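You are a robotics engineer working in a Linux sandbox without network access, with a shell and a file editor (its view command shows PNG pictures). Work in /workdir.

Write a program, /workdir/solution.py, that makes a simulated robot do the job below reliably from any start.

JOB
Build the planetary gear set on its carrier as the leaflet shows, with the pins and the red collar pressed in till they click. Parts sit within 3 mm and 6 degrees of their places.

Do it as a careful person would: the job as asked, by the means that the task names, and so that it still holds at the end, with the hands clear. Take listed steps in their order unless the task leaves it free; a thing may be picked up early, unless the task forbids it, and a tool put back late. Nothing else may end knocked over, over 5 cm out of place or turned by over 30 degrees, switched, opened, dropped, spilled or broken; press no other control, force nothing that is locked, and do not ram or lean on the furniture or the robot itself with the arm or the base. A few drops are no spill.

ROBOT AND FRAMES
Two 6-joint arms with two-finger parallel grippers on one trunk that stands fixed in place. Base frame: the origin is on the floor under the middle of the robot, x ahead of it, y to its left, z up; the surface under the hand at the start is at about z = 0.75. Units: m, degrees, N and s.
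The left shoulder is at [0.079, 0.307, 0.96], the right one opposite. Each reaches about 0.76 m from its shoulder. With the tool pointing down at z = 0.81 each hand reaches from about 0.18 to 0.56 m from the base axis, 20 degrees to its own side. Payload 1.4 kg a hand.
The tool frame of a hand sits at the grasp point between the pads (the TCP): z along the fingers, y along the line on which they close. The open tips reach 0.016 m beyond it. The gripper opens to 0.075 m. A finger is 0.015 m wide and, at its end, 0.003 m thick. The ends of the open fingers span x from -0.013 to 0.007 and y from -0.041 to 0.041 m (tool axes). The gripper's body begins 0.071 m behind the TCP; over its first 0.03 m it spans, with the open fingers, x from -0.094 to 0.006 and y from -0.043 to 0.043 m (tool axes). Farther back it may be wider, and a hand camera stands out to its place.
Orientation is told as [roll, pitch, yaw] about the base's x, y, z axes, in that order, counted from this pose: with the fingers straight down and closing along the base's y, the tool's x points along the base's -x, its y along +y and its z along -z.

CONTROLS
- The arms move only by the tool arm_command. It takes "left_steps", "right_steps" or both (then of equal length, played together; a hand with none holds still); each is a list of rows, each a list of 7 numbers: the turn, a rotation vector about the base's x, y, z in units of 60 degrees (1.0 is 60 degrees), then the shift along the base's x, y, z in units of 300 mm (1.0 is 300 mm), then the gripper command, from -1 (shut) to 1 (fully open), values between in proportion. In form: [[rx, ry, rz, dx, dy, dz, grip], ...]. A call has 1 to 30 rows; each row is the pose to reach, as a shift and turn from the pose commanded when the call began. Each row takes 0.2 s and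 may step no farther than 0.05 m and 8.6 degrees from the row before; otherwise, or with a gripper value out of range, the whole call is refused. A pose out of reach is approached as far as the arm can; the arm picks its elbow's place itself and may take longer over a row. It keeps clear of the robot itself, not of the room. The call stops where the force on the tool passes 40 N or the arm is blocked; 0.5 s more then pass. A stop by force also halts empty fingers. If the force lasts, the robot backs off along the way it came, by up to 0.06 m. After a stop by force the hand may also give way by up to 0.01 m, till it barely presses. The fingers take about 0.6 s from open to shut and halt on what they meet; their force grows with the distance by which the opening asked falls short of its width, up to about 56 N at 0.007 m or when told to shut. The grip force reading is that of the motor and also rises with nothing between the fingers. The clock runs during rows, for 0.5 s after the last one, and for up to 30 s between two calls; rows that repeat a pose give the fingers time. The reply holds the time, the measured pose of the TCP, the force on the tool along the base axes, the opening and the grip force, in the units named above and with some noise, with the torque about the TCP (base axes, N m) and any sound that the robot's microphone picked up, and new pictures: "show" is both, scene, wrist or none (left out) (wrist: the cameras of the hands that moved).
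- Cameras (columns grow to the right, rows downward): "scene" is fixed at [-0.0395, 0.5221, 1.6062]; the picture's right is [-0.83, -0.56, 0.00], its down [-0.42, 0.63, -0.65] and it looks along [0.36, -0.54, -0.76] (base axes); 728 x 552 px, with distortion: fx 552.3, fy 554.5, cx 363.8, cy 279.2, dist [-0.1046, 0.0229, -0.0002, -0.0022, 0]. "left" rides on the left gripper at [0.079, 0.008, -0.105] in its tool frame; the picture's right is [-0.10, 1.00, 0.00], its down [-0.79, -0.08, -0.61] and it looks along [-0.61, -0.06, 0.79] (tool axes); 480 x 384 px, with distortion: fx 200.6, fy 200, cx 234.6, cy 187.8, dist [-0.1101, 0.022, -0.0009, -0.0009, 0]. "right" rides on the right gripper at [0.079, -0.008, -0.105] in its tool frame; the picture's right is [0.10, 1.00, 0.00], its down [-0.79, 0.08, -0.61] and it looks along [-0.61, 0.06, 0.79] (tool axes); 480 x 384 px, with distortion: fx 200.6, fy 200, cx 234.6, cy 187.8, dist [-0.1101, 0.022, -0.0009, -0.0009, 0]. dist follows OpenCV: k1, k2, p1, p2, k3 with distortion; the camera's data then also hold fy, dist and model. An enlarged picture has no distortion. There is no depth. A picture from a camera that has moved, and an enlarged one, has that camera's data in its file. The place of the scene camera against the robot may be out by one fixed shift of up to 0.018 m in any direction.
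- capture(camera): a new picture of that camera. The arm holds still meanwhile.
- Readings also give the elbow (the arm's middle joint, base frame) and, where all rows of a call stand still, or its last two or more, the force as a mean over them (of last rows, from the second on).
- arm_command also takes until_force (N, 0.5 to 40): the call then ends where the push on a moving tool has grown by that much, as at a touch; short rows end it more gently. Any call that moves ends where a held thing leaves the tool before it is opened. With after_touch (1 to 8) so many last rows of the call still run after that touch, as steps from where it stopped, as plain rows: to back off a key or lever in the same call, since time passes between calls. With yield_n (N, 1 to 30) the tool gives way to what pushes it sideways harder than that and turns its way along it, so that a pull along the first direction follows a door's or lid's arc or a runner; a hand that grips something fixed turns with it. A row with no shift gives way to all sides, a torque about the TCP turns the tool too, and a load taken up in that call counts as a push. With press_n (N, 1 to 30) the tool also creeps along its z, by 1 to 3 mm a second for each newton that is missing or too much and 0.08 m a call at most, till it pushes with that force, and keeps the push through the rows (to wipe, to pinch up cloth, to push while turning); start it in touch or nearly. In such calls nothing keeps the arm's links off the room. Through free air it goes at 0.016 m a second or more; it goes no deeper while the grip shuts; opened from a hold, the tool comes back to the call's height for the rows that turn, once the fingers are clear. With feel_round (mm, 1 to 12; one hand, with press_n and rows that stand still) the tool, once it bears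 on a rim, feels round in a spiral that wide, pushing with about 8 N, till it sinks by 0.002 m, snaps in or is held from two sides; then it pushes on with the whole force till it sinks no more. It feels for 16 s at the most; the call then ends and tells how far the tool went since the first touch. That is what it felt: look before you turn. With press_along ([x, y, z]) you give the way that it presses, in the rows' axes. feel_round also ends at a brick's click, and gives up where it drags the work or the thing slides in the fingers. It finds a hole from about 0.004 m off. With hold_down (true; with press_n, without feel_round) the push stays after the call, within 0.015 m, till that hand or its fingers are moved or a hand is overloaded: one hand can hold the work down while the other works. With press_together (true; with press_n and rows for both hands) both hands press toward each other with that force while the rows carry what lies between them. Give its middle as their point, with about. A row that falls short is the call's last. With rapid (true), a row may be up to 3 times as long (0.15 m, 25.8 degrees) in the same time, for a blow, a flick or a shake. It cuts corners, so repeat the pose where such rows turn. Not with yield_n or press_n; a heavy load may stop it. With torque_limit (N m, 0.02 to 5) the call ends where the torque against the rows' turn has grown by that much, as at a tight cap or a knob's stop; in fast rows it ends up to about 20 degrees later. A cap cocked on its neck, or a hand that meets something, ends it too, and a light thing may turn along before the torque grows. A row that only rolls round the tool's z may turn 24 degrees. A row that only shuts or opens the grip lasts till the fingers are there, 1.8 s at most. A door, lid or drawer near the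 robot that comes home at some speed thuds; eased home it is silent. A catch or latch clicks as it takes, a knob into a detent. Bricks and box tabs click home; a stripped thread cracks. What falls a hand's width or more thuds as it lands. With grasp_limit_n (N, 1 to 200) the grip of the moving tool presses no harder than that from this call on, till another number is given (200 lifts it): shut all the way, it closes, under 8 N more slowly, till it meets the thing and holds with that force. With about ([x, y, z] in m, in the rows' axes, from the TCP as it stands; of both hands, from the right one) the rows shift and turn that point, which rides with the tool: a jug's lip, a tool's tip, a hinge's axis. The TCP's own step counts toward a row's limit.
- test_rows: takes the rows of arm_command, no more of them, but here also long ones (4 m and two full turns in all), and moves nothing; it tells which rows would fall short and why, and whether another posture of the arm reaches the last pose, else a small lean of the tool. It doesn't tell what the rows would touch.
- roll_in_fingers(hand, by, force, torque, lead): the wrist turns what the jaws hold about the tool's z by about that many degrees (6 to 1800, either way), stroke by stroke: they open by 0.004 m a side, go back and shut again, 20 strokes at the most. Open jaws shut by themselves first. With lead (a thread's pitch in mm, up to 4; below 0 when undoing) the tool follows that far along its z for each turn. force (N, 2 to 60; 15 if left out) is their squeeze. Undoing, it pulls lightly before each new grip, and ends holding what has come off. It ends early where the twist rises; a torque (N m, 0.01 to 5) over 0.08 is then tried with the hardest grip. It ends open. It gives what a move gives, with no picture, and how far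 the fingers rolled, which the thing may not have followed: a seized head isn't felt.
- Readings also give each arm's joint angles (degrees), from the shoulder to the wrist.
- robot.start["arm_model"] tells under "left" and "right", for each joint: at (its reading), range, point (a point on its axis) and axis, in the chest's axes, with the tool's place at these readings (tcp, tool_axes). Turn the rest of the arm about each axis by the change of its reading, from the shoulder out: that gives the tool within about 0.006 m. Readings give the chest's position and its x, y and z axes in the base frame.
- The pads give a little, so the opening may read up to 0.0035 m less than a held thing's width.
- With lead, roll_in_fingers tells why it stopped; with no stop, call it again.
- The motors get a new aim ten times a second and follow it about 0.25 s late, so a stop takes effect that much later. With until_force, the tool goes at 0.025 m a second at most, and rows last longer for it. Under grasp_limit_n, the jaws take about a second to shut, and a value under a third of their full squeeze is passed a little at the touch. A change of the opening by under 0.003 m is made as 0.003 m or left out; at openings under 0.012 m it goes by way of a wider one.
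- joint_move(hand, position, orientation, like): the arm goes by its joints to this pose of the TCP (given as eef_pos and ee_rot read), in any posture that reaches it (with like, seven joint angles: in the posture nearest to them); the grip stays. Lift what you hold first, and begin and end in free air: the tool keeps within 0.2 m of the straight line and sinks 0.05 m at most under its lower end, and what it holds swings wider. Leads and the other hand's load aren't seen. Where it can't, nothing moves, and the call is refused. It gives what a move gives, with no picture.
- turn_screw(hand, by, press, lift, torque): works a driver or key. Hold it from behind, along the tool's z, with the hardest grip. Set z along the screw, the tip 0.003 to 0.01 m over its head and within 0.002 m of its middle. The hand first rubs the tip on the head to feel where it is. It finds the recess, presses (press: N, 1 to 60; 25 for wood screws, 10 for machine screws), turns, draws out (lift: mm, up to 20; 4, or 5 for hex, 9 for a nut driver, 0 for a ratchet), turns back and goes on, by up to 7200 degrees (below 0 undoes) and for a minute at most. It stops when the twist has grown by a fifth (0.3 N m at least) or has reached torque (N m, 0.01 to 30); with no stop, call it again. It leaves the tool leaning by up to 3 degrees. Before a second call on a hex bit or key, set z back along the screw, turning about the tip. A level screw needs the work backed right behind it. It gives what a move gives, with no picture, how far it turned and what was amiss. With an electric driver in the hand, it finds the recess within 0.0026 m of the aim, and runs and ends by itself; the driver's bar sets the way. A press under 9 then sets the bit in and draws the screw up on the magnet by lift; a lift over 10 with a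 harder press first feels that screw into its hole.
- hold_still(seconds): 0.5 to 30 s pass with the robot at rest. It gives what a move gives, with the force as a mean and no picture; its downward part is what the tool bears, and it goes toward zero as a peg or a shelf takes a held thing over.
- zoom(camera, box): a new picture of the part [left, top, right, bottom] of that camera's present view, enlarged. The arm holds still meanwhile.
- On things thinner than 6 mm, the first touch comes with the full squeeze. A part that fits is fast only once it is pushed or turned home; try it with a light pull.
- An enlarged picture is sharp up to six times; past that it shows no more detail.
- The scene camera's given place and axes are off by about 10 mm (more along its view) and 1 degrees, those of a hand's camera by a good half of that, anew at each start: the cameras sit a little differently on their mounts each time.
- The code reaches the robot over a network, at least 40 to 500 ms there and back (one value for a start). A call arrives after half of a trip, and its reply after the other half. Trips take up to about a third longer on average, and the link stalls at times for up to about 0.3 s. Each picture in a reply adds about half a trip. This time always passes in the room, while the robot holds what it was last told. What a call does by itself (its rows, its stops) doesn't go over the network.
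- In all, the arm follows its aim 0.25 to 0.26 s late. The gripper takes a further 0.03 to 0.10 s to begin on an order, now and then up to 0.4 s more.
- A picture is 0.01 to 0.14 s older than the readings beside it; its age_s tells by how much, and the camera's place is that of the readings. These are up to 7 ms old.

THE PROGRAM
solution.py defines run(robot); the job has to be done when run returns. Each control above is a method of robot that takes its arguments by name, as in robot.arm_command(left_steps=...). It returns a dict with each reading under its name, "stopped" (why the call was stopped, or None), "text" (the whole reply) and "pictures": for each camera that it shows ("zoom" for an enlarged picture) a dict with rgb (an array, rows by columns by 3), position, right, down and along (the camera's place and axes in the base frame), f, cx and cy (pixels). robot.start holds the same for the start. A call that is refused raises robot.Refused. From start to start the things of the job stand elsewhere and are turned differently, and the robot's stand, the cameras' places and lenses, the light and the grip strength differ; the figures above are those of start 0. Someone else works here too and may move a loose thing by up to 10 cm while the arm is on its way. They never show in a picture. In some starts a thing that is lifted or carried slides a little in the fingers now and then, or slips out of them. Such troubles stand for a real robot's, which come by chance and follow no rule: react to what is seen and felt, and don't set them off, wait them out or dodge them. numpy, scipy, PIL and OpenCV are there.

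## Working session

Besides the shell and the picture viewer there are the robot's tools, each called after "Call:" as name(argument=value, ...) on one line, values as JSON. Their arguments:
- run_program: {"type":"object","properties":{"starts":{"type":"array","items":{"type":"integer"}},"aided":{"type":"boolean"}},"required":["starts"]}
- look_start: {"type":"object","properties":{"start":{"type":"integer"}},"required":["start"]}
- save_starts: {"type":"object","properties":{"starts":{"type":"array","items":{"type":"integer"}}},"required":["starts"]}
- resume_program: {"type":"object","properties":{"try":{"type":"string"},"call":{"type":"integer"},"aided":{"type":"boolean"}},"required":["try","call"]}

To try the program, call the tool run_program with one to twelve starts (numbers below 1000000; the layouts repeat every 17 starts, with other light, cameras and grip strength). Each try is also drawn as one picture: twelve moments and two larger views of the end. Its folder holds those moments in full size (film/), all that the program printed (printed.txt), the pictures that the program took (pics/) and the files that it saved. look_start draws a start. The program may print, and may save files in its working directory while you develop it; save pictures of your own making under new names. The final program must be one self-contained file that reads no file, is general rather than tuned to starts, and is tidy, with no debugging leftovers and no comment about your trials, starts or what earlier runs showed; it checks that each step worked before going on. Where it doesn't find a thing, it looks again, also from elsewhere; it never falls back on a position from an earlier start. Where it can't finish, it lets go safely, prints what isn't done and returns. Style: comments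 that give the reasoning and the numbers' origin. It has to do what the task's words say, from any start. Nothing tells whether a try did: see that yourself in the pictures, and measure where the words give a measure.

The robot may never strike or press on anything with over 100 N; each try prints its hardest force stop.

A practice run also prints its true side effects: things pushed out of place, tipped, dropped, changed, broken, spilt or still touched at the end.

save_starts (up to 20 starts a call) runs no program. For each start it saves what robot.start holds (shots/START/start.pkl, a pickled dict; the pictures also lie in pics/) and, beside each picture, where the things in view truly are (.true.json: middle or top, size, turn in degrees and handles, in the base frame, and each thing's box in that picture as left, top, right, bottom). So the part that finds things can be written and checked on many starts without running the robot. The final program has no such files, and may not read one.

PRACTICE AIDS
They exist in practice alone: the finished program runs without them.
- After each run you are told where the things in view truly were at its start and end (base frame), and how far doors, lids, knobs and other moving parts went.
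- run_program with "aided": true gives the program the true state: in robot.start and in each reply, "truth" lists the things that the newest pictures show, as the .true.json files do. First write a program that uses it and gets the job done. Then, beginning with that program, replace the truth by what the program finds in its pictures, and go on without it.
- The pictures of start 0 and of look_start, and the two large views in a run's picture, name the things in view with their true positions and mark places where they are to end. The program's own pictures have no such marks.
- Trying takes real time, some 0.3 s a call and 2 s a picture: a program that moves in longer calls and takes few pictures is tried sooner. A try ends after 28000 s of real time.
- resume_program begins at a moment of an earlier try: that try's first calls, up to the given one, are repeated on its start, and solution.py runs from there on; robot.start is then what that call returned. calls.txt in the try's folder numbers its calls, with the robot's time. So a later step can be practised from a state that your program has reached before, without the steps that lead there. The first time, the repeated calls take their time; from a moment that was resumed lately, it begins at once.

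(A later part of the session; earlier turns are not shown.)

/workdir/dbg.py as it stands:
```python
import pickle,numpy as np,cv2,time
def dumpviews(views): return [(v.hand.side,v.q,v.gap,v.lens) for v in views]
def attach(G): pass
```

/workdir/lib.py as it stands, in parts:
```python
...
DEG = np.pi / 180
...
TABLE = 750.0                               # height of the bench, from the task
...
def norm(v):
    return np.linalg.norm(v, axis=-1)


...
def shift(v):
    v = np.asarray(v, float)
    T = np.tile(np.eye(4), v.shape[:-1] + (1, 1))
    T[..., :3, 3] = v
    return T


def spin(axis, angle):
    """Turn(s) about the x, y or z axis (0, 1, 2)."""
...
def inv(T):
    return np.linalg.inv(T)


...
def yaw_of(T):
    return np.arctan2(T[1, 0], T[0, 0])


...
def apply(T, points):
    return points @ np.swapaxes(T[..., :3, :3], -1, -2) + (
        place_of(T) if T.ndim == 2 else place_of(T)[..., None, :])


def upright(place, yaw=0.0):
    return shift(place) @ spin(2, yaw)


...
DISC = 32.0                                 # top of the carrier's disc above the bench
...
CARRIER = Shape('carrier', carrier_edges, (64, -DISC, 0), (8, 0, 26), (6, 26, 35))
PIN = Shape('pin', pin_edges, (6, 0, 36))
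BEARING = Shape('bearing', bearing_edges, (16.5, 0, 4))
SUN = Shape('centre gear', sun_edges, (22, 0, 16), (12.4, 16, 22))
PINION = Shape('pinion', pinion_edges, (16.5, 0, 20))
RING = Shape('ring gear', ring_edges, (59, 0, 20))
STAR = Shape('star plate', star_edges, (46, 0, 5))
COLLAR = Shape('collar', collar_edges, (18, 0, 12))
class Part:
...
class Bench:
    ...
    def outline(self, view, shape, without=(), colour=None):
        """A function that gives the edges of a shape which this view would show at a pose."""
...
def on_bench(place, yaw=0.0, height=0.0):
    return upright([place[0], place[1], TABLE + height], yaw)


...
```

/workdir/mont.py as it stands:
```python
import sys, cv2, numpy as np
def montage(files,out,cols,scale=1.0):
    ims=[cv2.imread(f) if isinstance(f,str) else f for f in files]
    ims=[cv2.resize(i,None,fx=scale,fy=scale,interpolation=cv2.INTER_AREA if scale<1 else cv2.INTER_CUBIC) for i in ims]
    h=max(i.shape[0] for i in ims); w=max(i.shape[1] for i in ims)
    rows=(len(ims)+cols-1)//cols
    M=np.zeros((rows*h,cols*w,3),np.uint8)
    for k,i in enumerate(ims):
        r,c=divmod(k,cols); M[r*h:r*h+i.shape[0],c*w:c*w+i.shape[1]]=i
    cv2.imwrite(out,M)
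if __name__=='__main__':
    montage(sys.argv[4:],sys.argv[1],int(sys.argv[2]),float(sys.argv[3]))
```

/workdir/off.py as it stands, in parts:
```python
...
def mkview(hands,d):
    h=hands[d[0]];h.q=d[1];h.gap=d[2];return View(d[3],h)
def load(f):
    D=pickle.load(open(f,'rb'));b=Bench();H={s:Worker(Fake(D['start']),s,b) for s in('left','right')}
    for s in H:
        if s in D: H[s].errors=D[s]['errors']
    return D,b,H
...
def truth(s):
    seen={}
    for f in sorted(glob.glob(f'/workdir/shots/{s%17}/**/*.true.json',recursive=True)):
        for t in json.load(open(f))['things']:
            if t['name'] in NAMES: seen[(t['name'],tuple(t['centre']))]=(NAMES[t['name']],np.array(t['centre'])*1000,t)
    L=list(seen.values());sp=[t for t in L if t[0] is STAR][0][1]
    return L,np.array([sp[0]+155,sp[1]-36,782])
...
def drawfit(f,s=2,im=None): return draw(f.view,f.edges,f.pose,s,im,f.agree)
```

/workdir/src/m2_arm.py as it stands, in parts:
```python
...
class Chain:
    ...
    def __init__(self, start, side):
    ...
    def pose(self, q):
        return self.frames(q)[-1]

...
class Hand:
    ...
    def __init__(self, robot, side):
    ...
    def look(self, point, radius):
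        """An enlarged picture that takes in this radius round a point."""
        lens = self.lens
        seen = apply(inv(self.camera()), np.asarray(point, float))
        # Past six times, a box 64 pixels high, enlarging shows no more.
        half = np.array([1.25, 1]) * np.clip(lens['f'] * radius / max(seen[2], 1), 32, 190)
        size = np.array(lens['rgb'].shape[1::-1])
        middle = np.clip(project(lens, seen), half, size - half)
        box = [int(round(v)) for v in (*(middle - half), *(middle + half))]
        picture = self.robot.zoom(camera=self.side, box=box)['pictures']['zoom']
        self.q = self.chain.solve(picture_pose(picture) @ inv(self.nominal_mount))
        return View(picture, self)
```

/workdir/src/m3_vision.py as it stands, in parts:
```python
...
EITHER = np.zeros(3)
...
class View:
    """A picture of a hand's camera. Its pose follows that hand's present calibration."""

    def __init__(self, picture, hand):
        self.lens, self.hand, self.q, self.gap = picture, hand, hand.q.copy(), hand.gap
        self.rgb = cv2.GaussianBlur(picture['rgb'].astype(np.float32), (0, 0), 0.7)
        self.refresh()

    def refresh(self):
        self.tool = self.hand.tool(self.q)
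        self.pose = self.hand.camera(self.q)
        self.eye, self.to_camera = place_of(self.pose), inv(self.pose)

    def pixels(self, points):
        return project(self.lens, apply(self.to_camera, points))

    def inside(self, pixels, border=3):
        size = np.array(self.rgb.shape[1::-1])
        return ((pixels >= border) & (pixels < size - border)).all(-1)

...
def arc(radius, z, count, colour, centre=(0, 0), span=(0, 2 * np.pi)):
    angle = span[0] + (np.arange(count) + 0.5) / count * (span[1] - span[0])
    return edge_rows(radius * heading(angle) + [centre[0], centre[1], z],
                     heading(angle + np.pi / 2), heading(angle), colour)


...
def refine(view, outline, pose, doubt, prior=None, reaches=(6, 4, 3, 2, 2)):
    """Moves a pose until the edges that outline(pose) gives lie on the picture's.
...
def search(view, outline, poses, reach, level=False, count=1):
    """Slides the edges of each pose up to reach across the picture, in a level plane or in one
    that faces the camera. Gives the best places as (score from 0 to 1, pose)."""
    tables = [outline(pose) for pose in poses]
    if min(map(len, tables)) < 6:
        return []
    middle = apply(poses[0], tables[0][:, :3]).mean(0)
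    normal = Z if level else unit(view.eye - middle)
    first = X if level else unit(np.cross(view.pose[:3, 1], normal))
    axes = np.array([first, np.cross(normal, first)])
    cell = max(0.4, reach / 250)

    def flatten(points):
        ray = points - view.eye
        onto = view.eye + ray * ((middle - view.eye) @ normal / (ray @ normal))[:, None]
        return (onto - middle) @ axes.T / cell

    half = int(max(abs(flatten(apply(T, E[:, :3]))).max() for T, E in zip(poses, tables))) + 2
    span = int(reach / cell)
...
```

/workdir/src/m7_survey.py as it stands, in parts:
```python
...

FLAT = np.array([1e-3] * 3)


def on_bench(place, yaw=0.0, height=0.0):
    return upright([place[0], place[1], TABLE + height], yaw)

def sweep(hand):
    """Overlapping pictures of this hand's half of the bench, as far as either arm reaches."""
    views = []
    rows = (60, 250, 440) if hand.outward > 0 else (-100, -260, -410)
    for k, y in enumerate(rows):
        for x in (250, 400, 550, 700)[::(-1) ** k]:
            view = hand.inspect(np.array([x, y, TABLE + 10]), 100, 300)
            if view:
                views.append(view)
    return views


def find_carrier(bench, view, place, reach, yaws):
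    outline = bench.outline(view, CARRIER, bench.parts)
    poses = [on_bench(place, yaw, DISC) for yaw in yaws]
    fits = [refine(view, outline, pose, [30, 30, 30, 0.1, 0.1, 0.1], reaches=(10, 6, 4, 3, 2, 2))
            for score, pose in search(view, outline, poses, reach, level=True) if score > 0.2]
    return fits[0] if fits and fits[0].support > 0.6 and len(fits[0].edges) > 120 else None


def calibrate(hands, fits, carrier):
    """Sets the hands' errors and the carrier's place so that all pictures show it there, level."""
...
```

Call:
run_program(starts=[0,3,5,7,9,12,14,16])

```text
start 0: the program ran to its end; ended at 277 s after 97 calls; force stops 0; side effects: none; picture: runs/016_start0/film.png
truly, at the start (base frame, m): needle thrust bearing middle [0.265, -0.146, 0.764], turned -87.0 degrees; centre gear middle [0.274, -0.222, 0.761], turned -169.0 degrees; planet pinion middle [0.48, -0.207, 0.76], turned 22.0 degrees; planet pinion middle [0.237, 0.288, 0.76], turned -148.0 degrees; planet pinion middle [0.362, 0.046, 0.76], turned -115.0 degrees; planet pinion middle [0.427, 0.078, 0.76], turned 78.0 degrees; ring gear middle [0.374, -0.367, 0.76], turned -45.0 degrees; star plate middle [0.255, -0.044, 0.764], turned -45.0 degrees; pinion pin middle [0.483, 0.216, 0.756], turned -58.0 degrees; pinion pin middle [0.543, 0.215, 0.756], turned -12.0 degrees; pinion pin middle [0.467, 0.307, 0.756], turned 168.0 degrees; pinion pin middle [0.191, -0.232, 0.756], turned -40.0 degrees; lock collar middle [0.204, -0.386, 0.756], turned 17.0 degrees; retaining bar middle [0.335, 0.435, 0.764], turned -90.0 degrees; bore plug middle [0.26, 0.406, 0.76], turned -90.0 degrees; bore plug middle [0.26, 0.458, 0.76], turned -90.0 degrees
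truly, at the end (base frame, m): centre gear middle [0.274, -0.222, 0.761], turned -169.0 degrees; planet pinion middle [0.48, -0.207, 0.76], turned 22.0 degrees; planet pinion middle [0.237, 0.288, 0.76], turned -148.0 degrees; planet pinion middle [0.362, 0.046, 0.76], turned -115.0 degrees; planet pinion middle [0.427, 0.078, 0.76], turned 78.0 degrees; ring gear middle [0.374, -0.367, 0.76], turned -45.0 degrees; star plate middle [0.255, -0.044, 0.764], turned -45.0 degrees; pinion pin middle [0.467, 0.307, 0.756], turned 168.0 degrees; pinion pin middle [0.191, -0.232, 0.756], turned -40.0 degrees; lock collar middle [0.204, -0.386, 0.756], turned 17.0 degrees; bore plug middle [0.26, 0.406, 0.76], turned -90.0 degrees; retaining bar middle [0.335, 0.435, 0.764], turned -90.0 degrees; bore plug middle [0.26, 0.458, 0.76], turned -90.0 degrees; bore plug middle [0.26, 0.354, 0.76], turned -90.0 degrees; bore plug middle [0.26, 0.51, 0.76], turned -90.0 degrees; flange nut middle [0.415, 0.405, 0.755], turned -90.0 degrees
24 [8, 8] [1.2 3.  5.5]

start 3: the program ran to its end; ended at 111 s after 52 calls; force stops 0; side effects: none; picture: runs/016_start3/film.png
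truly, at the start (base frame, m): needle thrust bearing middle [0.455, -0.038, 0.764], turned -90.0 degrees; centre gear middle [0.482, -0.24, 0.761], turned 109.0 degrees; planet pinion middle [0.482, -0.145, 0.76], turned -86.0 degrees; planet pinion middle [0.564, 0.153, 0.76], turned -134.0 degrees; planet pinion middle [0.592, 0.412, 0.76], turned 5.0 degrees; planet pinion middle [0.761, 0.317, 0.76], turned 169.0 degrees; ring gear middle [0.639, -0.211, 0.76], turned -6.0 degrees; star plate middle [0.455, 0.056, 0.764], turned -45.0 degrees; pinion pin middle [0.399, 0.218, 0.756], turned -161.0 degrees; pinion pin middle [0.588, 0.29, 0.756], turned 32.0 degrees; pinion pin middle [0.54, -0.123, 0.756], turned -137.0 degrees; pinion pin middle [0.471, 0.394, 0.756], turned 89.0 degrees; lock collar middle [0.507, -0.311, 0.756], turned 117.0 degrees; planet carrier middle [0.61, 0.02, 0.786], turned -90.0 degrees; bore plug middle [0.46, 0.454, 0.76], turned -90.0 degrees
truly, at the end (base frame, m): needle thrust bearing middle [0.455, -0.038, 0.764], turned -90.0 degrees; centre gear middle [0.482, -0.24, 0.761], turned 109.0 degrees; planet pinion middle [0.482, -0.145, 0.76], turned -86.0 degrees; planet pinion middle [0.564, 0.153, 0.76], turned -134.0 degrees; planet pinion middle [0.592, 0.412, 0.76], turned 5.0 degrees; planet pinion middle [0.761, 0.317, 0.76], turned 169.0 degrees; ring gear middle [0.639, -0.211, 0.76], turned -6.0 degrees; star plate middle [0.455, 0.056, 0.764], turned -45.0 degrees; pinion pin middle [0.399, 0.218, 0.756], turned -161.0 degrees; pinion pin middle [0.588, 0.29, 0.756], turned 32.0 degrees; pinion pin middle [0.54, -0.123, 0.756], turned -137.0 degrees; pinion pin middle [0.471, 0.394, 0.756], turned 89.0 degrees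; lock collar middle [0.507, -0.311, 0.756], turned 117.0 degrees; bore plug middle [0.46, 0.454, 0.76], turned -90.0 degrees; bore plug middle [0.46, 0.506, 0.76], turned -90.0 degrees; bore plug middle [0.46, 0.558, 0.76], turned -90.0 degrees
24 None [1.1 2.9 0. ]

start 5: the program ran to its end; ended at 125 s after 52 calls; force stops 0; side effects: none; picture: runs/016_start5/film.png
truly, at the start (base frame, m): needle thrust bearing middle [0.415, 0.005, 0.764], turned -87.0 degrees; centre gear middle [0.411, -0.209, 0.761], turned -42.0 degrees; planet pinion middle [0.572, 0.335, 0.76], turned -104.0 degrees; planet pinion middle [0.561, 0.23, 0.76], turned -80.0 degrees; planet pinion middle [0.502, 0.288, 0.76], turned 112.0 degrees; planet pinion middle [0.38, 0.264, 0.76], turned 17.0 degrees; ring gear middle [0.555, -0.201, 0.76], turned -145.0 degrees; star plate middle [0.405, 0.106, 0.764], turned -45.0 degrees; pinion pin middle [0.767, 0.296, 0.756], turned 158.0 degrees; pinion pin middle [0.556, 0.461, 0.756], turned -51.0 degrees; pinion pin middle [0.471, 0.367, 0.756], turned 133.0 degrees; pinion pin middle [0.354, 0.351, 0.756], turned -177.0 degrees; lock collar middle [0.485, -0.068, 0.756], turned 123.0 degrees; planet carrier middle [0.56, 0.07, 0.786], turned -90.0 degrees; bore plug middle [0.41, 0.504, 0.76], turned -90.0 degrees; bore plug middle [0.41, 0.556, 0.76], turned -90.0 degrees
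truly, at the end (base frame, m): needle thrust bearing middle [0.415, 0.005, 0.764], turned -87.0 degrees; centre gear middle [0.411, -0.209, 0.761], turned -42.0 degrees; planet pinion middle [0.572, 0.335, 0.76], turned -104.0 degrees; planet pinion middle [0.561, 0.23, 0.76], turned -80.0 degrees; planet pinion middle [0.502, 0.288, 0.76], turned 112.0 degrees; planet pinion middle [0.38, 0.264, 0.76], turned 17.0 degrees; ring gear middle [0.555, -0.201, 0.76], turned -145.0 degrees; star plate middle [0.405, 0.106, 0.764], turned -45.0 degrees; pinion pin middle [0.767, 0.296, 0.756], turned 158.0 degrees; pinion pin middle [0.556, 0.461, 0.756], turned -51.0 degrees; pinion pin middle [0.471, 0.367, 0.756], turned 133.0 degrees; pinion pin middle [0.354, 0.351, 0.756], turned -177.0 degrees; lock collar middle [0.485, -0.068, 0.756], turned 123.0 degrees; bore plug middle [0.41, 0.504, 0.76], turned -90.0 degrees; bore plug middle [0.41, 0.556, 0.76], turned -90.0 degrees; bore plug middle [0.41, 0.608, 0.76], turned -90.0 degrees
24 None [1.2 2.9 0. ]

start 7: the program ran to its end; ended at 112 s after 52 calls; force stops 0; side effects: none; picture: runs/016_start7/film.png
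truly, at the start (base frame, m): needle thrust bearing middle [0.405, -0.138, 0.764], turned -90.0 degrees; centre gear middle [0.376, -0.296, 0.761], turned -125.0 degrees; planet pinion middle [0.515, 0.2, 0.76], turned 66.0 degrees; planet pinion middle [0.524, 0.303, 0.76], turned 59.0 degrees; planet pinion middle [0.629, 0.149, 0.76], turned -63.0 degrees; planet pinion middle [0.369, 0.25, 0.76], turned -108.0 degrees; ring gear middle [0.619, -0.387, 0.76], turned -176.0 degrees; star plate middle [0.405, -0.044, 0.764], turned -45.0 degrees; pinion pin middle [0.386, 0.152, 0.756], turned -123.0 degrees; pinion pin middle [0.64, -0.178, 0.756], turned 0.0 degrees; pinion pin middle [0.364, 0.084, 0.756], turned -171.0 degrees; pinion pin middle [0.44, -0.267, 0.756], turned 66.0 degrees; lock collar middle [0.565, -0.225, 0.756], turned 35.0 degrees; bore plug middle [0.41, 0.406, 0.76], turned -90.0 degrees; bore plug middle [0.41, 0.458, 0.76], turned -90.0 degrees; bore plug middle [0.41, 0.354, 0.76], turned -90.0 degrees
truly, at the end (base frame, m): needle thrust bearing middle [0.405, -0.138, 0.764], turned -90.0 degrees; centre gear middle [0.376, -0.296, 0.761], turned -125.0 degrees; planet pinion middle [0.515, 0.2, 0.76], turned 66.0 degrees; planet pinion middle [0.524, 0.303, 0.76], turned 59.0 degrees; planet pinion middle [0.629, 0.149, 0.76], turned -63.0 degrees; planet pinion middle [0.369, 0.25, 0.76], turned -108.0 degrees; ring gear middle [0.619, -0.387, 0.76], turned -176.0 degrees; star plate middle [0.405, -0.044, 0.764], turned -45.0 degrees; pinion pin middle [0.386, 0.152, 0.756], turned -123.0 degrees; pinion pin middle [0.64, -0.178, 0.756], turned 0.0 degrees; pinion pin middle [0.364, 0.084, 0.756], turned -171.0 degrees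; pinion pin middle [0.44, -0.267, 0.756], turned 66.0 degrees; lock collar middle [0.565, -0.225, 0.756], turned 35.0 degrees; bore plug middle [0.41, 0.406, 0.76], turned -90.0 degrees; bore plug middle [0.41, 0.458, 0.76], turned -90.0 degrees; bore plug middle [0.41, 0.354, 0.76], turned -90.0 degrees
24 None [1.1 2.9 0. ]

start 9: the program ran to its end; ended at 106 s after 52 calls; force stops 0; side effects: none; picture: runs/016_start9/film.png
truly, at the start (base frame, m): needle thrust bearing middle [0.394, -0.147, 0.764], turned -95.0 degrees; centre gear middle [0.444, -0.313, 0.761], turned 164.0 degrees; planet pinion middle [0.51, 0.016, 0.76], turned 98.0 degrees; planet pinion middle [0.364, 0.073, 0.76], turned -1.0 degrees; planet pinion middle [0.362, 0.276, 0.76], turned 34.0 degrees; planet pinion middle [0.571, 0.059, 0.76], turned 35.0 degrees; ring gear middle [0.574, -0.348, 0.76], turned -93.0 degrees; star plate middle [0.405, -0.044, 0.764], turned -45.0 degrees; pinion pin middle [0.742, 0.137, 0.756], turned -46.0 degrees; pinion pin middle [0.591, 0.19, 0.756], turned 164.0 degrees; pinion pin middle [0.357, 0.168, 0.756], turned 119.0 degrees; pinion pin middle [0.395, -0.219, 0.756], turned 86.0 degrees; lock collar middle [0.595, -0.208, 0.756], turned -170.0 degrees; bore plug middle [0.41, 0.406, 0.76], turned -90.0 degrees; bore plug middle [0.41, 0.458, 0.76], turned -90.0 degrees; bore plug middle [0.41, 0.354, 0.76], turned -90.0 degrees
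truly, at the end (base frame, m): needle thrust bearing middle [0.394, -0.147, 0.764], turned -95.0 degrees; centre gear middle [0.444, -0.313, 0.761], turned 164.0 degrees; planet pinion middle [0.51, 0.016, 0.76], turned 98.0 degrees; planet pinion middle [0.364, 0.073, 0.76], turned -1.0 degrees; planet pinion middle [0.362, 0.276, 0.76], turned 34.0 degrees; planet pinion middle [0.571, 0.059, 0.76], turned 35.0 degrees; ring gear middle [0.574, -0.348, 0.76], turned -93.0 degrees; star plate middle [0.405, -0.044, 0.764], turned -45.0 degrees; pinion pin middle [0.742, 0.137, 0.756], turned -46.0 degrees; pinion pin middle [0.591, 0.19, 0.756], turned 164.0 degrees; pinion pin middle [0.357, 0.168, 0.756], turned 119.0 degrees; pinion pin middle [0.395, -0.219, 0.756], turned 86.0 degrees; lock collar middle [0.595, -0.208, 0.756], turned -170.0 degrees; bore plug middle [0.41, 0.406, 0.76], turned -90.0 degrees; bore plug middle [0.41, 0.458, 0.76], turned -90.0 degrees; bore plug middle [0.41, 0.354, 0.76], turned -90.0 degrees
24 None [1.2 3.  0. ]

start 12: the program ran to its end; ended at 101 s after 52 calls; force stops 0; side effects: none; picture: runs/016_start12/film.png
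truly, at the start (base frame, m): needle thrust bearing middle [0.355, -0.038, 0.764], turned -90.0 degrees; centre gear middle [0.322, -0.188, 0.761], turned 62.0 degrees; planet pinion middle [0.296, 0.208, 0.76], turned 137.0 degrees; planet pinion middle [0.506, 0.221, 0.76], turned 164.0 degrees; planet pinion middle [0.733, 0.185, 0.76], turned -52.0 degrees; planet pinion middle [0.304, 0.386, 0.76], turned 177.0 degrees; ring gear middle [0.441, -0.217, 0.76], turned -93.0 degrees; star plate middle [0.355, 0.056, 0.764], turned -45.0 degrees; pinion pin middle [0.441, 0.32, 0.756], turned -48.0 degrees; pinion pin middle [0.4, 0.39, 0.756], turned 57.0 degrees; pinion pin middle [0.314, 0.15, 0.756], turned 111.0 degrees; pinion pin middle [0.319, 0.339, 0.756], turned -155.0 degrees; lock collar middle [0.554, -0.122, 0.756], turned -135.0 degrees; planet carrier middle [0.51, 0.02, 0.786], turned -90.0 degrees; bore plug middle [0.36, 0.454, 0.76], turned -90.0 degrees; bore plug middle [0.36, 0.506, 0.76], turned -90.0 degrees
truly, at the end (base frame, m): needle thrust bearing middle [0.355, -0.038, 0.764], turned -90.0 degrees; centre gear middle [0.322, -0.188, 0.761], turned 62.0 degrees; planet pinion middle [0.296, 0.208, 0.76], turned 137.0 degrees; planet pinion middle [0.506, 0.221, 0.76], turned 164.0 degrees; planet pinion middle [0.733, 0.185, 0.76], turned -52.0 degrees; planet pinion middle [0.304, 0.386, 0.76], turned 177.0 degrees; ring gear middle [0.441, -0.217, 0.76], turned -93.0 degrees; star plate middle [0.355, 0.056, 0.764], turned -45.0 degrees; pinion pin middle [0.441, 0.32, 0.756], turned -48.0 degrees; pinion pin middle [0.4, 0.39, 0.756], turned 57.0 degrees; pinion pin middle [0.314, 0.15, 0.756], turned 111.0 degrees; pinion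 pin middle [0.319, 0.339, 0.756], turned -155.0 degrees; lock collar middle [0.554, -0.122, 0.756], turned -135.0 degrees; bore plug middle [0.36, 0.454, 0.76], turned -90.0 degrees; bore plug middle [0.36, 0.506, 0.76], turned -90.0 degrees; bore plug middle [0.36, 0.558, 0.76], turned -90.0 degrees
24 None [1.2 2.7 0. ]

start 14: the program ran to its end; ended at 115 s after 52 calls; force stops 0; side effects: none; picture: runs/016_start14/film.png
truly, at the start (base frame, m): needle thrust bearing middle [0.242, -0.089, 0.763], turned -89.0 degrees; centre gear middle [0.29, -0.175, 0.761], turned 52.0 degrees; planet pinion middle [0.456, 0.259, 0.76], turned -123.0 degrees; planet pinion middle [0.35, 0.212, 0.76], turned 153.0 degrees; planet pinion middle [0.385, 0.098, 0.76], turned -3.0 degrees; planet pinion middle [0.198, 0.141, 0.76], turned 6.0 degrees; ring gear middle [0.322, -0.326, 0.76], turned 123.0 degrees; star plate middle [0.255, 0.006, 0.764], turned -45.0 degrees; pinion pin middle [0.255, 0.101, 0.76], turned 90.0 degrees; pinion pin middle [0.498, 0.192, 0.756], turned -74.0 degrees; pinion pin middle [0.463, 0.129, 0.756], turned 79.0 degrees; pinion pin middle [0.255, 0.299, 0.756], turned -133.0 degrees; lock collar middle [0.408, -0.193, 0.756], turned -116.0 degrees; planet carrier middle [0.41, -0.03, 0.786], turned -90.0 degrees; leaflet middle [0.639, -0.042, 0.883], turned -87.0 degrees; bore plug middle [0.26, 0.404, 0.76], turned -90.0 degrees
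truly, at the end (base frame, m): needle thrust bearing middle [0.242, -0.089, 0.763], turned -89.0 degrees; centre gear middle [0.29, -0.175, 0.761], turned 52.0 degrees; planet pinion middle [0.456, 0.259, 0.76], turned -123.0 degrees; planet pinion middle [0.35, 0.212, 0.76], turned 153.0 degrees; planet pinion middle [0.385, 0.098, 0.76], turned -3.0 degrees; planet pinion middle [0.198, 0.141, 0.76], turned 6.0 degrees; ring gear middle [0.322, -0.326, 0.76], turned 123.0 degrees; star plate middle [0.255, 0.006, 0.764], turned -45.0 degrees; pinion pin middle [0.255, 0.101, 0.76], turned 90.0 degrees; pinion pin middle [0.463, 0.129, 0.756], turned 79.0 degrees; pinion pin middle [0.255, 0.299, 0.756], turned -133.0 degrees; lock collar middle [0.408, -0.193, 0.756], turned -116.0 degrees; bore plug middle [0.26, 0.404, 0.76], turned -90.0 degrees; bore plug middle [0.26, 0.456, 0.76], turned -90.0 degrees; retaining bar middle [0.335, 0.485, 0.764], turned -90.0 degrees; flange nut middle [0.415, 0.455, 0.755], turned -90.0 degrees
24 None [1.2 2.8 0. ]

start 16: the program ran to its end; ended at 226 s after 96 calls; force stops 0; side effects: none; picture: runs/016_start16/film.png
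truly, at the start (base frame, m): needle thrust bearing middle [0.315, -0.151, 0.761], turned -89.0 degrees; centre gear middle [0.259, -0.322, 0.761], turned 3.0 degrees; planet pinion middle [0.388, -0.209, 0.76], turned 119.0 degrees; planet pinion middle [0.566, 0.262, 0.76], turned 137.0 degrees; planet pinion middle [0.495, 0.102, 0.76], turned 46.0 degrees; planet pinion middle [0.361, 0.293, 0.76], turned 111.0 degrees; ring gear middle [0.402, -0.366, 0.76], turned 147.0 degrees; star plate middle [0.305, -0.044, 0.764], turned -45.0 degrees; pinion pin middle [0.412, 0.078, 0.756], turned -65.0 degrees; pinion pin middle [0.395, 0.156, 0.756], turned 170.0 degrees; pinion pin middle [0.552, 0.147, 0.756], turned 104.0 degrees; lock collar middle [0.244, -0.39, 0.756], turned 139.0 degrees; bore plug middle [0.31, 0.406, 0.76], turned -90.0 degrees; bore plug middle [0.31, 0.458, 0.76], turned -90.0 degrees; bore plug middle [0.31, 0.354, 0.76], turned -90.0 degrees; retaining bar middle [0.385, 0.435, 0.764], turned -90.0 degrees
truly, at the end (base frame, m): needle thrust bearing middle [0.315, -0.151, 0.761], turned -89.0 degrees; centre gear middle [0.259, -0.322, 0.761], turned 3.0 degrees; planet pinion middle [0.388, -0.209, 0.76], turned 119.0 degrees; planet pinion middle [0.495, 0.102, 0.76], turned 46.0 degrees; planet pinion middle [0.361, 0.293, 0.76], turned 111.0 degrees; ring gear middle [0.402, -0.366, 0.76], turned 147.0 degrees; star plate middle [0.305, -0.044, 0.764], turned -45.0 degrees; pinion pin middle [0.412, 0.078, 0.756], turned -65.0 degrees; pinion pin middle [0.395, 0.156, 0.756], turned 170.0 degrees; pinion pin middle [0.669, 0.055, 0.756], turned -2.0 degrees; pinion pin middle [0.552, 0.147, 0.756], turned 104.0 degrees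; lock collar middle [0.244, -0.39, 0.756], turned 139.0 degrees; bore plug middle [0.31, 0.406, 0.76], turned -90.0 degrees; bore plug middle [0.31, 0.458, 0.76], turned -90.0 degrees; bore plug middle [0.31, 0.354, 0.76], turned -90.0 degrees; bore plug middle [0.31, 0.51, 0.76], turned -90.0 degrees
24 [8, 8] [1.1 2.9 5.4]
```

```bash
cd /workdir && cat > o1.py <<'E'
from off import *
ims=[]
for st in (3,5,7,9,12,14):
    D,b,H=load(f'runs/016_start{st}/log.pkl');_,c=truth(st);V=[mkview(H,d) for d in D['views']]
    V.sort(key=lambda v:-v.inside(v.pixels(c+arc(64,0,20,EITHER)[:,:3])).sum())
    for v in V[:2]:
        mid=v.eye+v.pose[:3,2]*(TABLE+DISC-v.eye[2])/v.pose[2,2]
        ol=b.outline(v,CARRIER);r=search(v,ol,[on_bench(c,y,DISC) for y in np.arange(-45,45,7.5)*DEG],60,True)
        f=refine(v,ol,r[0][1],[30,30,30,.1,.1,.1],reaches=(10,6,4,3,2,2));print(st,mid-c,round(r[0][0],2),round(f.support,2),len(f.edges),yaw_of(f.pose)/DEG);ims.append(drawfit(f,1))
montage(ims,'v/a.png',4,.8)
E
python3 o1.py
```

```text
3 [-30.67 229.44   0.  ] 0.51 0.96 302 -0.4268051050303919
3 [582.48  -1.06   0.  ] 0.47 0.99 229 1.2173318095220547
5 [ 22.33 180.46   0.  ] 0.41 0.93 312 -0.6067606175960727
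5 [628.36 -51.63   0.  ] 0.27 0.99 139 -0.13529144474885083
7 [  65.32 -192.17    0.  ] 0.63 0.92 311 0.2679120254676171
7 [630.19  -6.19   0.  ] 0.32 0.93 173 -1.3253515739907409
9 [  66.71 -193.05    0.  ] 0.75 0.93 310 -0.33705476584115585
9 [624.86  -6.87   0.  ] 0.38 0.99 181 0.01655620162233876
12 [ 70.84 226.39   0.  ] 0.34 0.89 266 1.363050028906832
12 [-45.36 147.82   0.  ] 0.33 0.88 241 1.6565029161823133
14 [  83.2  -157.75    0.  ] 0.49 0.95 248 0.2179085609901065
14 [ 58.08 201.01   0.  ] 0.38 0.92 137 1.0418670092463758
```

View /workdir/v/a.png

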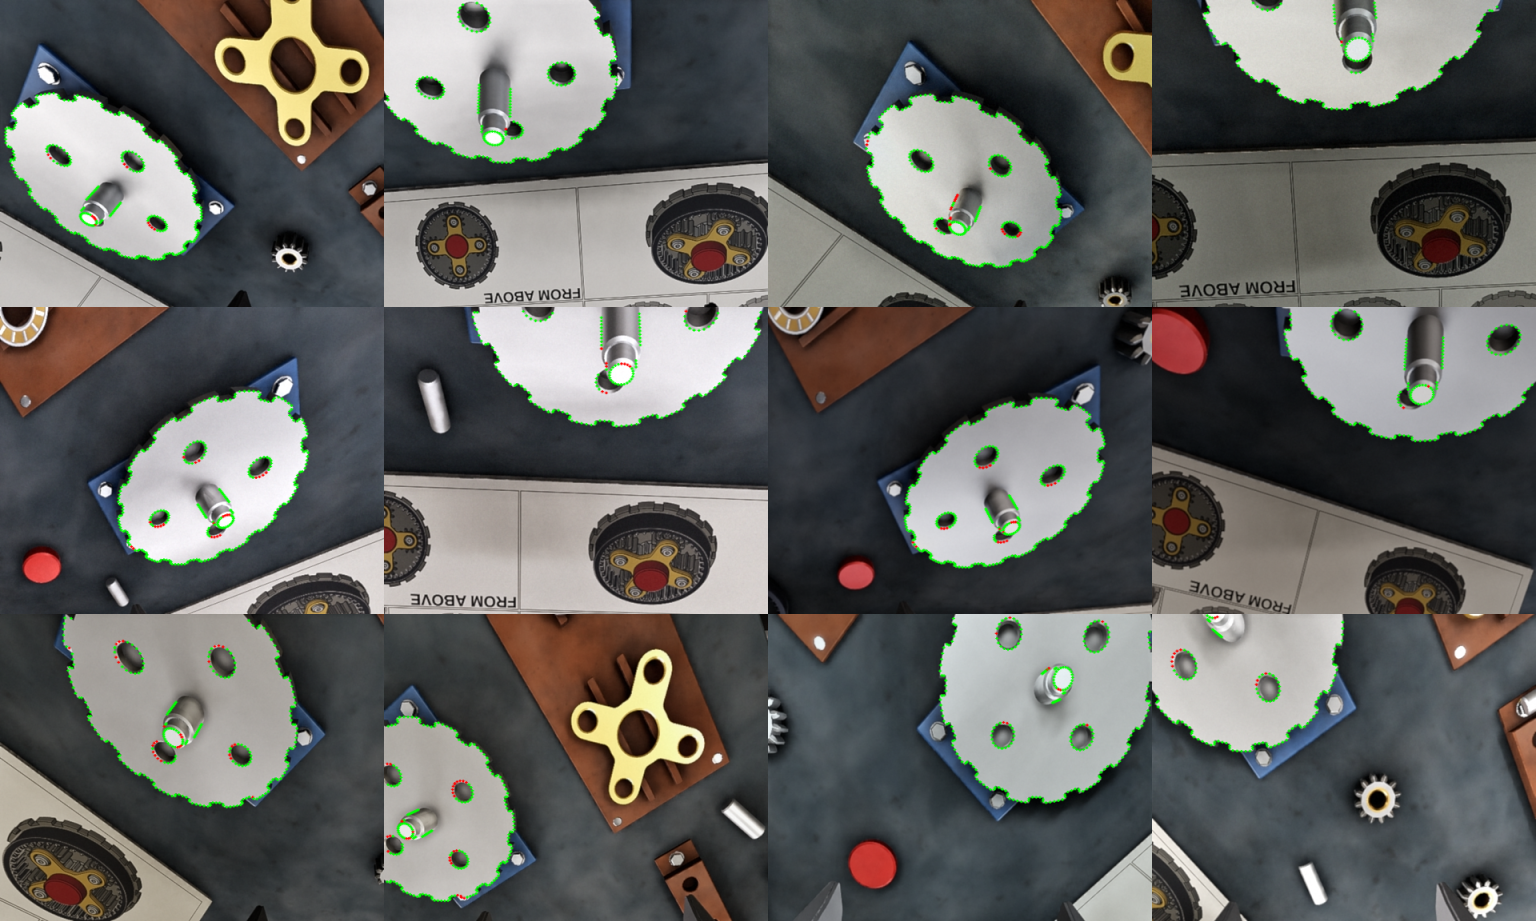

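```bash
cd /workdir && python3 - <<'E'
s=open('src/m2_arm.py').read()
s=s.replace("return View(picture, self)","return View(picture, self, point)")
open('src/m2_arm.py','w').write(s)
s=open('src/m3_vision.py').read()
s=s.replace('''    def __init__(self, picture, hand):
        self.lens, self.hand, self.q, self.gap = picture, hand, hand.q.copy(), hand.gap
''','''    def __init__(self, picture, hand, target):
        self.lens, self.hand, self.target = picture, hand, target
        self.q, self.gap = hand.q.copy(), hand.gap
''').replace("cell = max(0.4, reach / 250)","cell = max(0.4, reach / 190)")
open('src/m3_vision.py','w').write(s)
s=open('off.py').read()
s=s.replace("h.gap=d[2];return View(d[3],h)","""h.gap=d[2];v=View(d[3],h,d[4] if len(d)>4 else None)
    if v.target is None:
        r=v.pose[:3,:3]@[(240-d[3]['cx'])/d[3]['f'],(192-d[3]['cy'])/d[3]['f'],1];v.target=v.eye+r*(760-v.eye[2])/r[2]
    return v""")
open('off.py','w').write(s)
s=open('dbg.py').read().replace("v.gap,v.lens)","v.gap,v.lens,v.target)");open('dbg.py','w').write(s)
s=open('src/m7_survey.py').read()
s=s.replace("FLAT = np.array([1e-3] * 3)\n\n\n","")
s=s.replace('''def sweep(hand):''','''def resting_poses(shape, place):
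    """The ways in which a part may lie at a place, and how far the true pose may be from them."""
    if shape is PIN:
        lying = shift(6 * Z) @ spin(1, np.pi / 2) @ shift(-18 * Z)
        return [on_bench(place, yaw) @ lying for yaw in np.arange(0, 180, 12) * DEG]
    if shape is STAR:
        return [on_bench(place, yaw, 9) for yaw in np.arange(0, 90, 6) * DEG]
    return [on_bench(place, 0, 9 if shape is BEARING else 0)]


def detect(bench, view, shape, place, reach, count):
    """Fits of a shape at the likeliest spots within reach of a place."""
    outline = bench.outline(view, shape, bench.parts)
    template = lambda pose: shape.edges(apply(inv(pose), view.eye))
    thin = shape in (BEARING, STAR)
    doubt = [5, 5, 8, 0.2, 0.2, 0.2] if thin else [5, 5, 2, 0.02, 0.02, 0.2]
    found = search(view, template, resting_poses(shape, place), reach, level=True, count=count)
    out = []
    for score, pose in found:
        if score > 0.2:
            out.append(refine(view, outline, pose, doubt, reaches=(5, 3, 2, 2)))
            out[-1].score = score
    return out


def sweep(hand):''')
open('src/m7_survey.py','w').write(s)
E
python3 build.py d1.py
cat > o1.py <<'E'
from off import *
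import time,sys
R=[]
for st in (0,16,3,5,7,9,12,14):
    D,b,H=load(f'runs/016_start{st}/log.pkl');L,c=truth(st);V=[mkview(H,d) for d in D['views']];t=time.time()
    if st==16: L.append((PIN,np.array([669,55,756.]),0))
    if 'carrier' not in D:
        F=[f for f in(find_carrier(b,v,v.target,130,np.arange(-45,45,7.5)*DEG) for v in V if abs(v.target[1])<200 and 330<v.target[0]<650) if f]
        car=Part(CARRIER,upright(c));calibrate(list(H.values()),F,car);print(len(F),end=' ')
        for v in V:v.refresh()
    else: car=Part(CARRIER,D['carrier'])
    W=car.pose@inv(upright(c));t=time.time()
    for i,v in enumerate(V):
        for sh,n in((PIN,5),(PINION,5),(SUN,2),(BEARING,2),(RING,1),(STAR,1),(COLLAR,1)):
            for f in detect(b,v,sh,v.target,150,n):
                m=Part(sh,f.pose).middle;d=[(norm((apply(W,p)-m)[:2]),k) for k,(s,p,_) in enumerate(L) if s is sh];e,k=min(d)
                near=min((norm((apply(W,p)-m)[:2]),s.name) for s,p,_ in L)
                R.append((st,i,sh.name,k if e<20 else -1,f.score,f.support,len(f.edges),m-apply(W,L[k][1]),near[1] if near[0]<25 else '',cv2.getRectSubPix(drawfit(f,2),(150,150),tuple(map(float,v.pixels(m).clip(0,380*1.25)*2))) if f.support>.4 else None))
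    print(st,round(time.time()-t,1))
pickle.dump(R,open('det.pkl','wb'))
E
python3 o1.py; cat > o2.py <<'E'
from off import *
R=pickle.load(open('det.pkl','rb'));ims=[]
for n in sorted(set(r[2] for r in R)):
    best={}
    for r in R:
        if r[2]==n and r[3]>=0 and r[5]>best.get((r[0],r[3]),[0]*9)[5]: best[r[0],r[3]]=r
    T=sorted(best.values(),key=lambda r:r[5]);F=sorted([r for r in R if r[2]==n and r[3]<0],key=lambda r:-r[5])
    print(n,len(T),'true low',[(round(float(r[4]),2),round(float(r[5]),2)) for r in T[:4]],'false high',[(round(float(r[4]),2),round(float(r[5]),2),r[6],r[8]) for r in F[:6]])
    print('   err',np.array([r[7] for r in T if r[0] in(0,16)]).round(1).tolist())
    ims+=[r[9] if r[9] is not None else np.zeros((150,150,3),np.uint8) for r in (T[:4]+(F*9+T)[:8])]
montage(ims,'v/a.png',12)
E
python3 o2.py
```

```text
0 19.1
16 18.2
2 3 18.2
1 5 18.3
1 7 17.8
1 9 17.4
2 12 17.9
2 14 17.8
bearing 8 true low [(0.86, 0.75), (0.84, 0.87), (0.93, 0.92), (0.81, 0.94)] false high [(0.47, 0.82, 40, 'centre gear'), (0.83, 0.8, 76, 'centre gear'), (0.82, 0.67, 76, 'centre gear'), (0.76, 0.64, 72, 'centre gear'), (0.55, 0.63, 76, 'collar'), (0.57, 0.63, 76, 'collar')]
   err [[-6.5, -2.3, 3.3], [-0.2, -0.8, 3.3]]
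centre gear 8 true low [(0.78, 0.45), (0.8, 0.55), (0.85, 0.64), (0.78, 0.84)] false high [(0.38, 0.65, 36, 'bearing'), (0.32, 0.62, 80, 'bearing'), (0.27, 0.61, 38, 'collar'), (0.64, 0.56, 72, 'collar'), (0.66, 0.54, 68, 'collar'), (0.29, 0.54, 39, 'collar')]
   err [[-4.8, -1.0, -0.1], [-5.4, -0.5, 1.0]]
collar 8 true low [(0.83, 0.81), (0.74, 0.82), (0.82, 0.84), (0.86, 0.86)] false high [(0.27, 0.91, 22, ''), (0.58, 0.54, 64, ''), (0.65, 0.54, 64, ''), (0.67, 0.51, 64, ''), (0.66, 0.45, 64, ''), (0.54, 0.4, 64, '')]
   err [[-7.6, -2.1, -0.3], [-5.6, -2.0, 1.9]]
pin 32 true low [(0.76, 0.39), (0.82, 0.76), (0.84, 0.76), (0.92, 0.76)] false high [(0.56, 0.84, 51, ''), (0.64, 0.81, 52, ''), (0.44, 0.8, 31, ''), (0.57, 0.76, 58, ''), (0.54, 0.75, 52, ''), (0.61, 0.74, 58, '')]
   err [[-0.6, 5.3, -1.5], [-5.2, -0.7, -1.8], [-0.7, 5.6, -1.2], [-3.1, 1.0, -0.5], [-8.4, 4.0, -0.9], [-3.0, 1.9, -2.7], [-2.6, 1.2, -1.5], [-2.1, 4.7, -1.0]]
pinion 32 true low [(0.88, 0.1), (0.82, 0.28), (0.81, 0.36), (0.72, 0.41)] false high [(0.67, 0.6, 80, ''), (0.52, 0.6, 80, ''), (0.59, 0.6, 80, ''), (0.58, 0.6, 80, ''), (0.56, 0.6, 80, ''), (0.29, 0.6, 40, 'centre gear')]
   err [[-1.4, 2.1, -0.1], [-8.8, 3.1, -0.0], [-1.1, 0.0, 2.4], [-1.5, 2.3, 0.5], [-6.0, 1.6, 3.8], [-6.7, 6.0, 0.5], [-3.5, 1.8, -0.0], [-7.7, -0.2, 0.4]]
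ring gear 8 true low [(0.35, 0.49), (0.56, 0.55), (0.36, 0.59), (0.63, 0.66)] false high [(0.25, 0.46, 100, ''), (0.61, 0.44, 200, ''), (0.52, 0.4, 200, ''), (0.28, 0.37, 105, ''), (0.27, 0.36, 98, ''), (0.31, 0.35, 200, '')]
   err [[-3.7, -3.2, -0.4], [-4.9, -2.0, -0.9]]
star plate 8 true low [(0.9, 0.79), (0.91, 0.8), (0.9, 0.8), (0.55, 0.81)] false high [(0.29, 0.39, 127, ''), (0.26, 0.37, 152, ''), (0.24, 0.35, 122, ''), (0.29, 0.35, 152, ''), (0.3, 0.33, 152, ''), (0.26, 0.32, 152, '')]
   err [[-3.3, 1.8, 0.7], [-4.5, 0.3, -0.0]]
```

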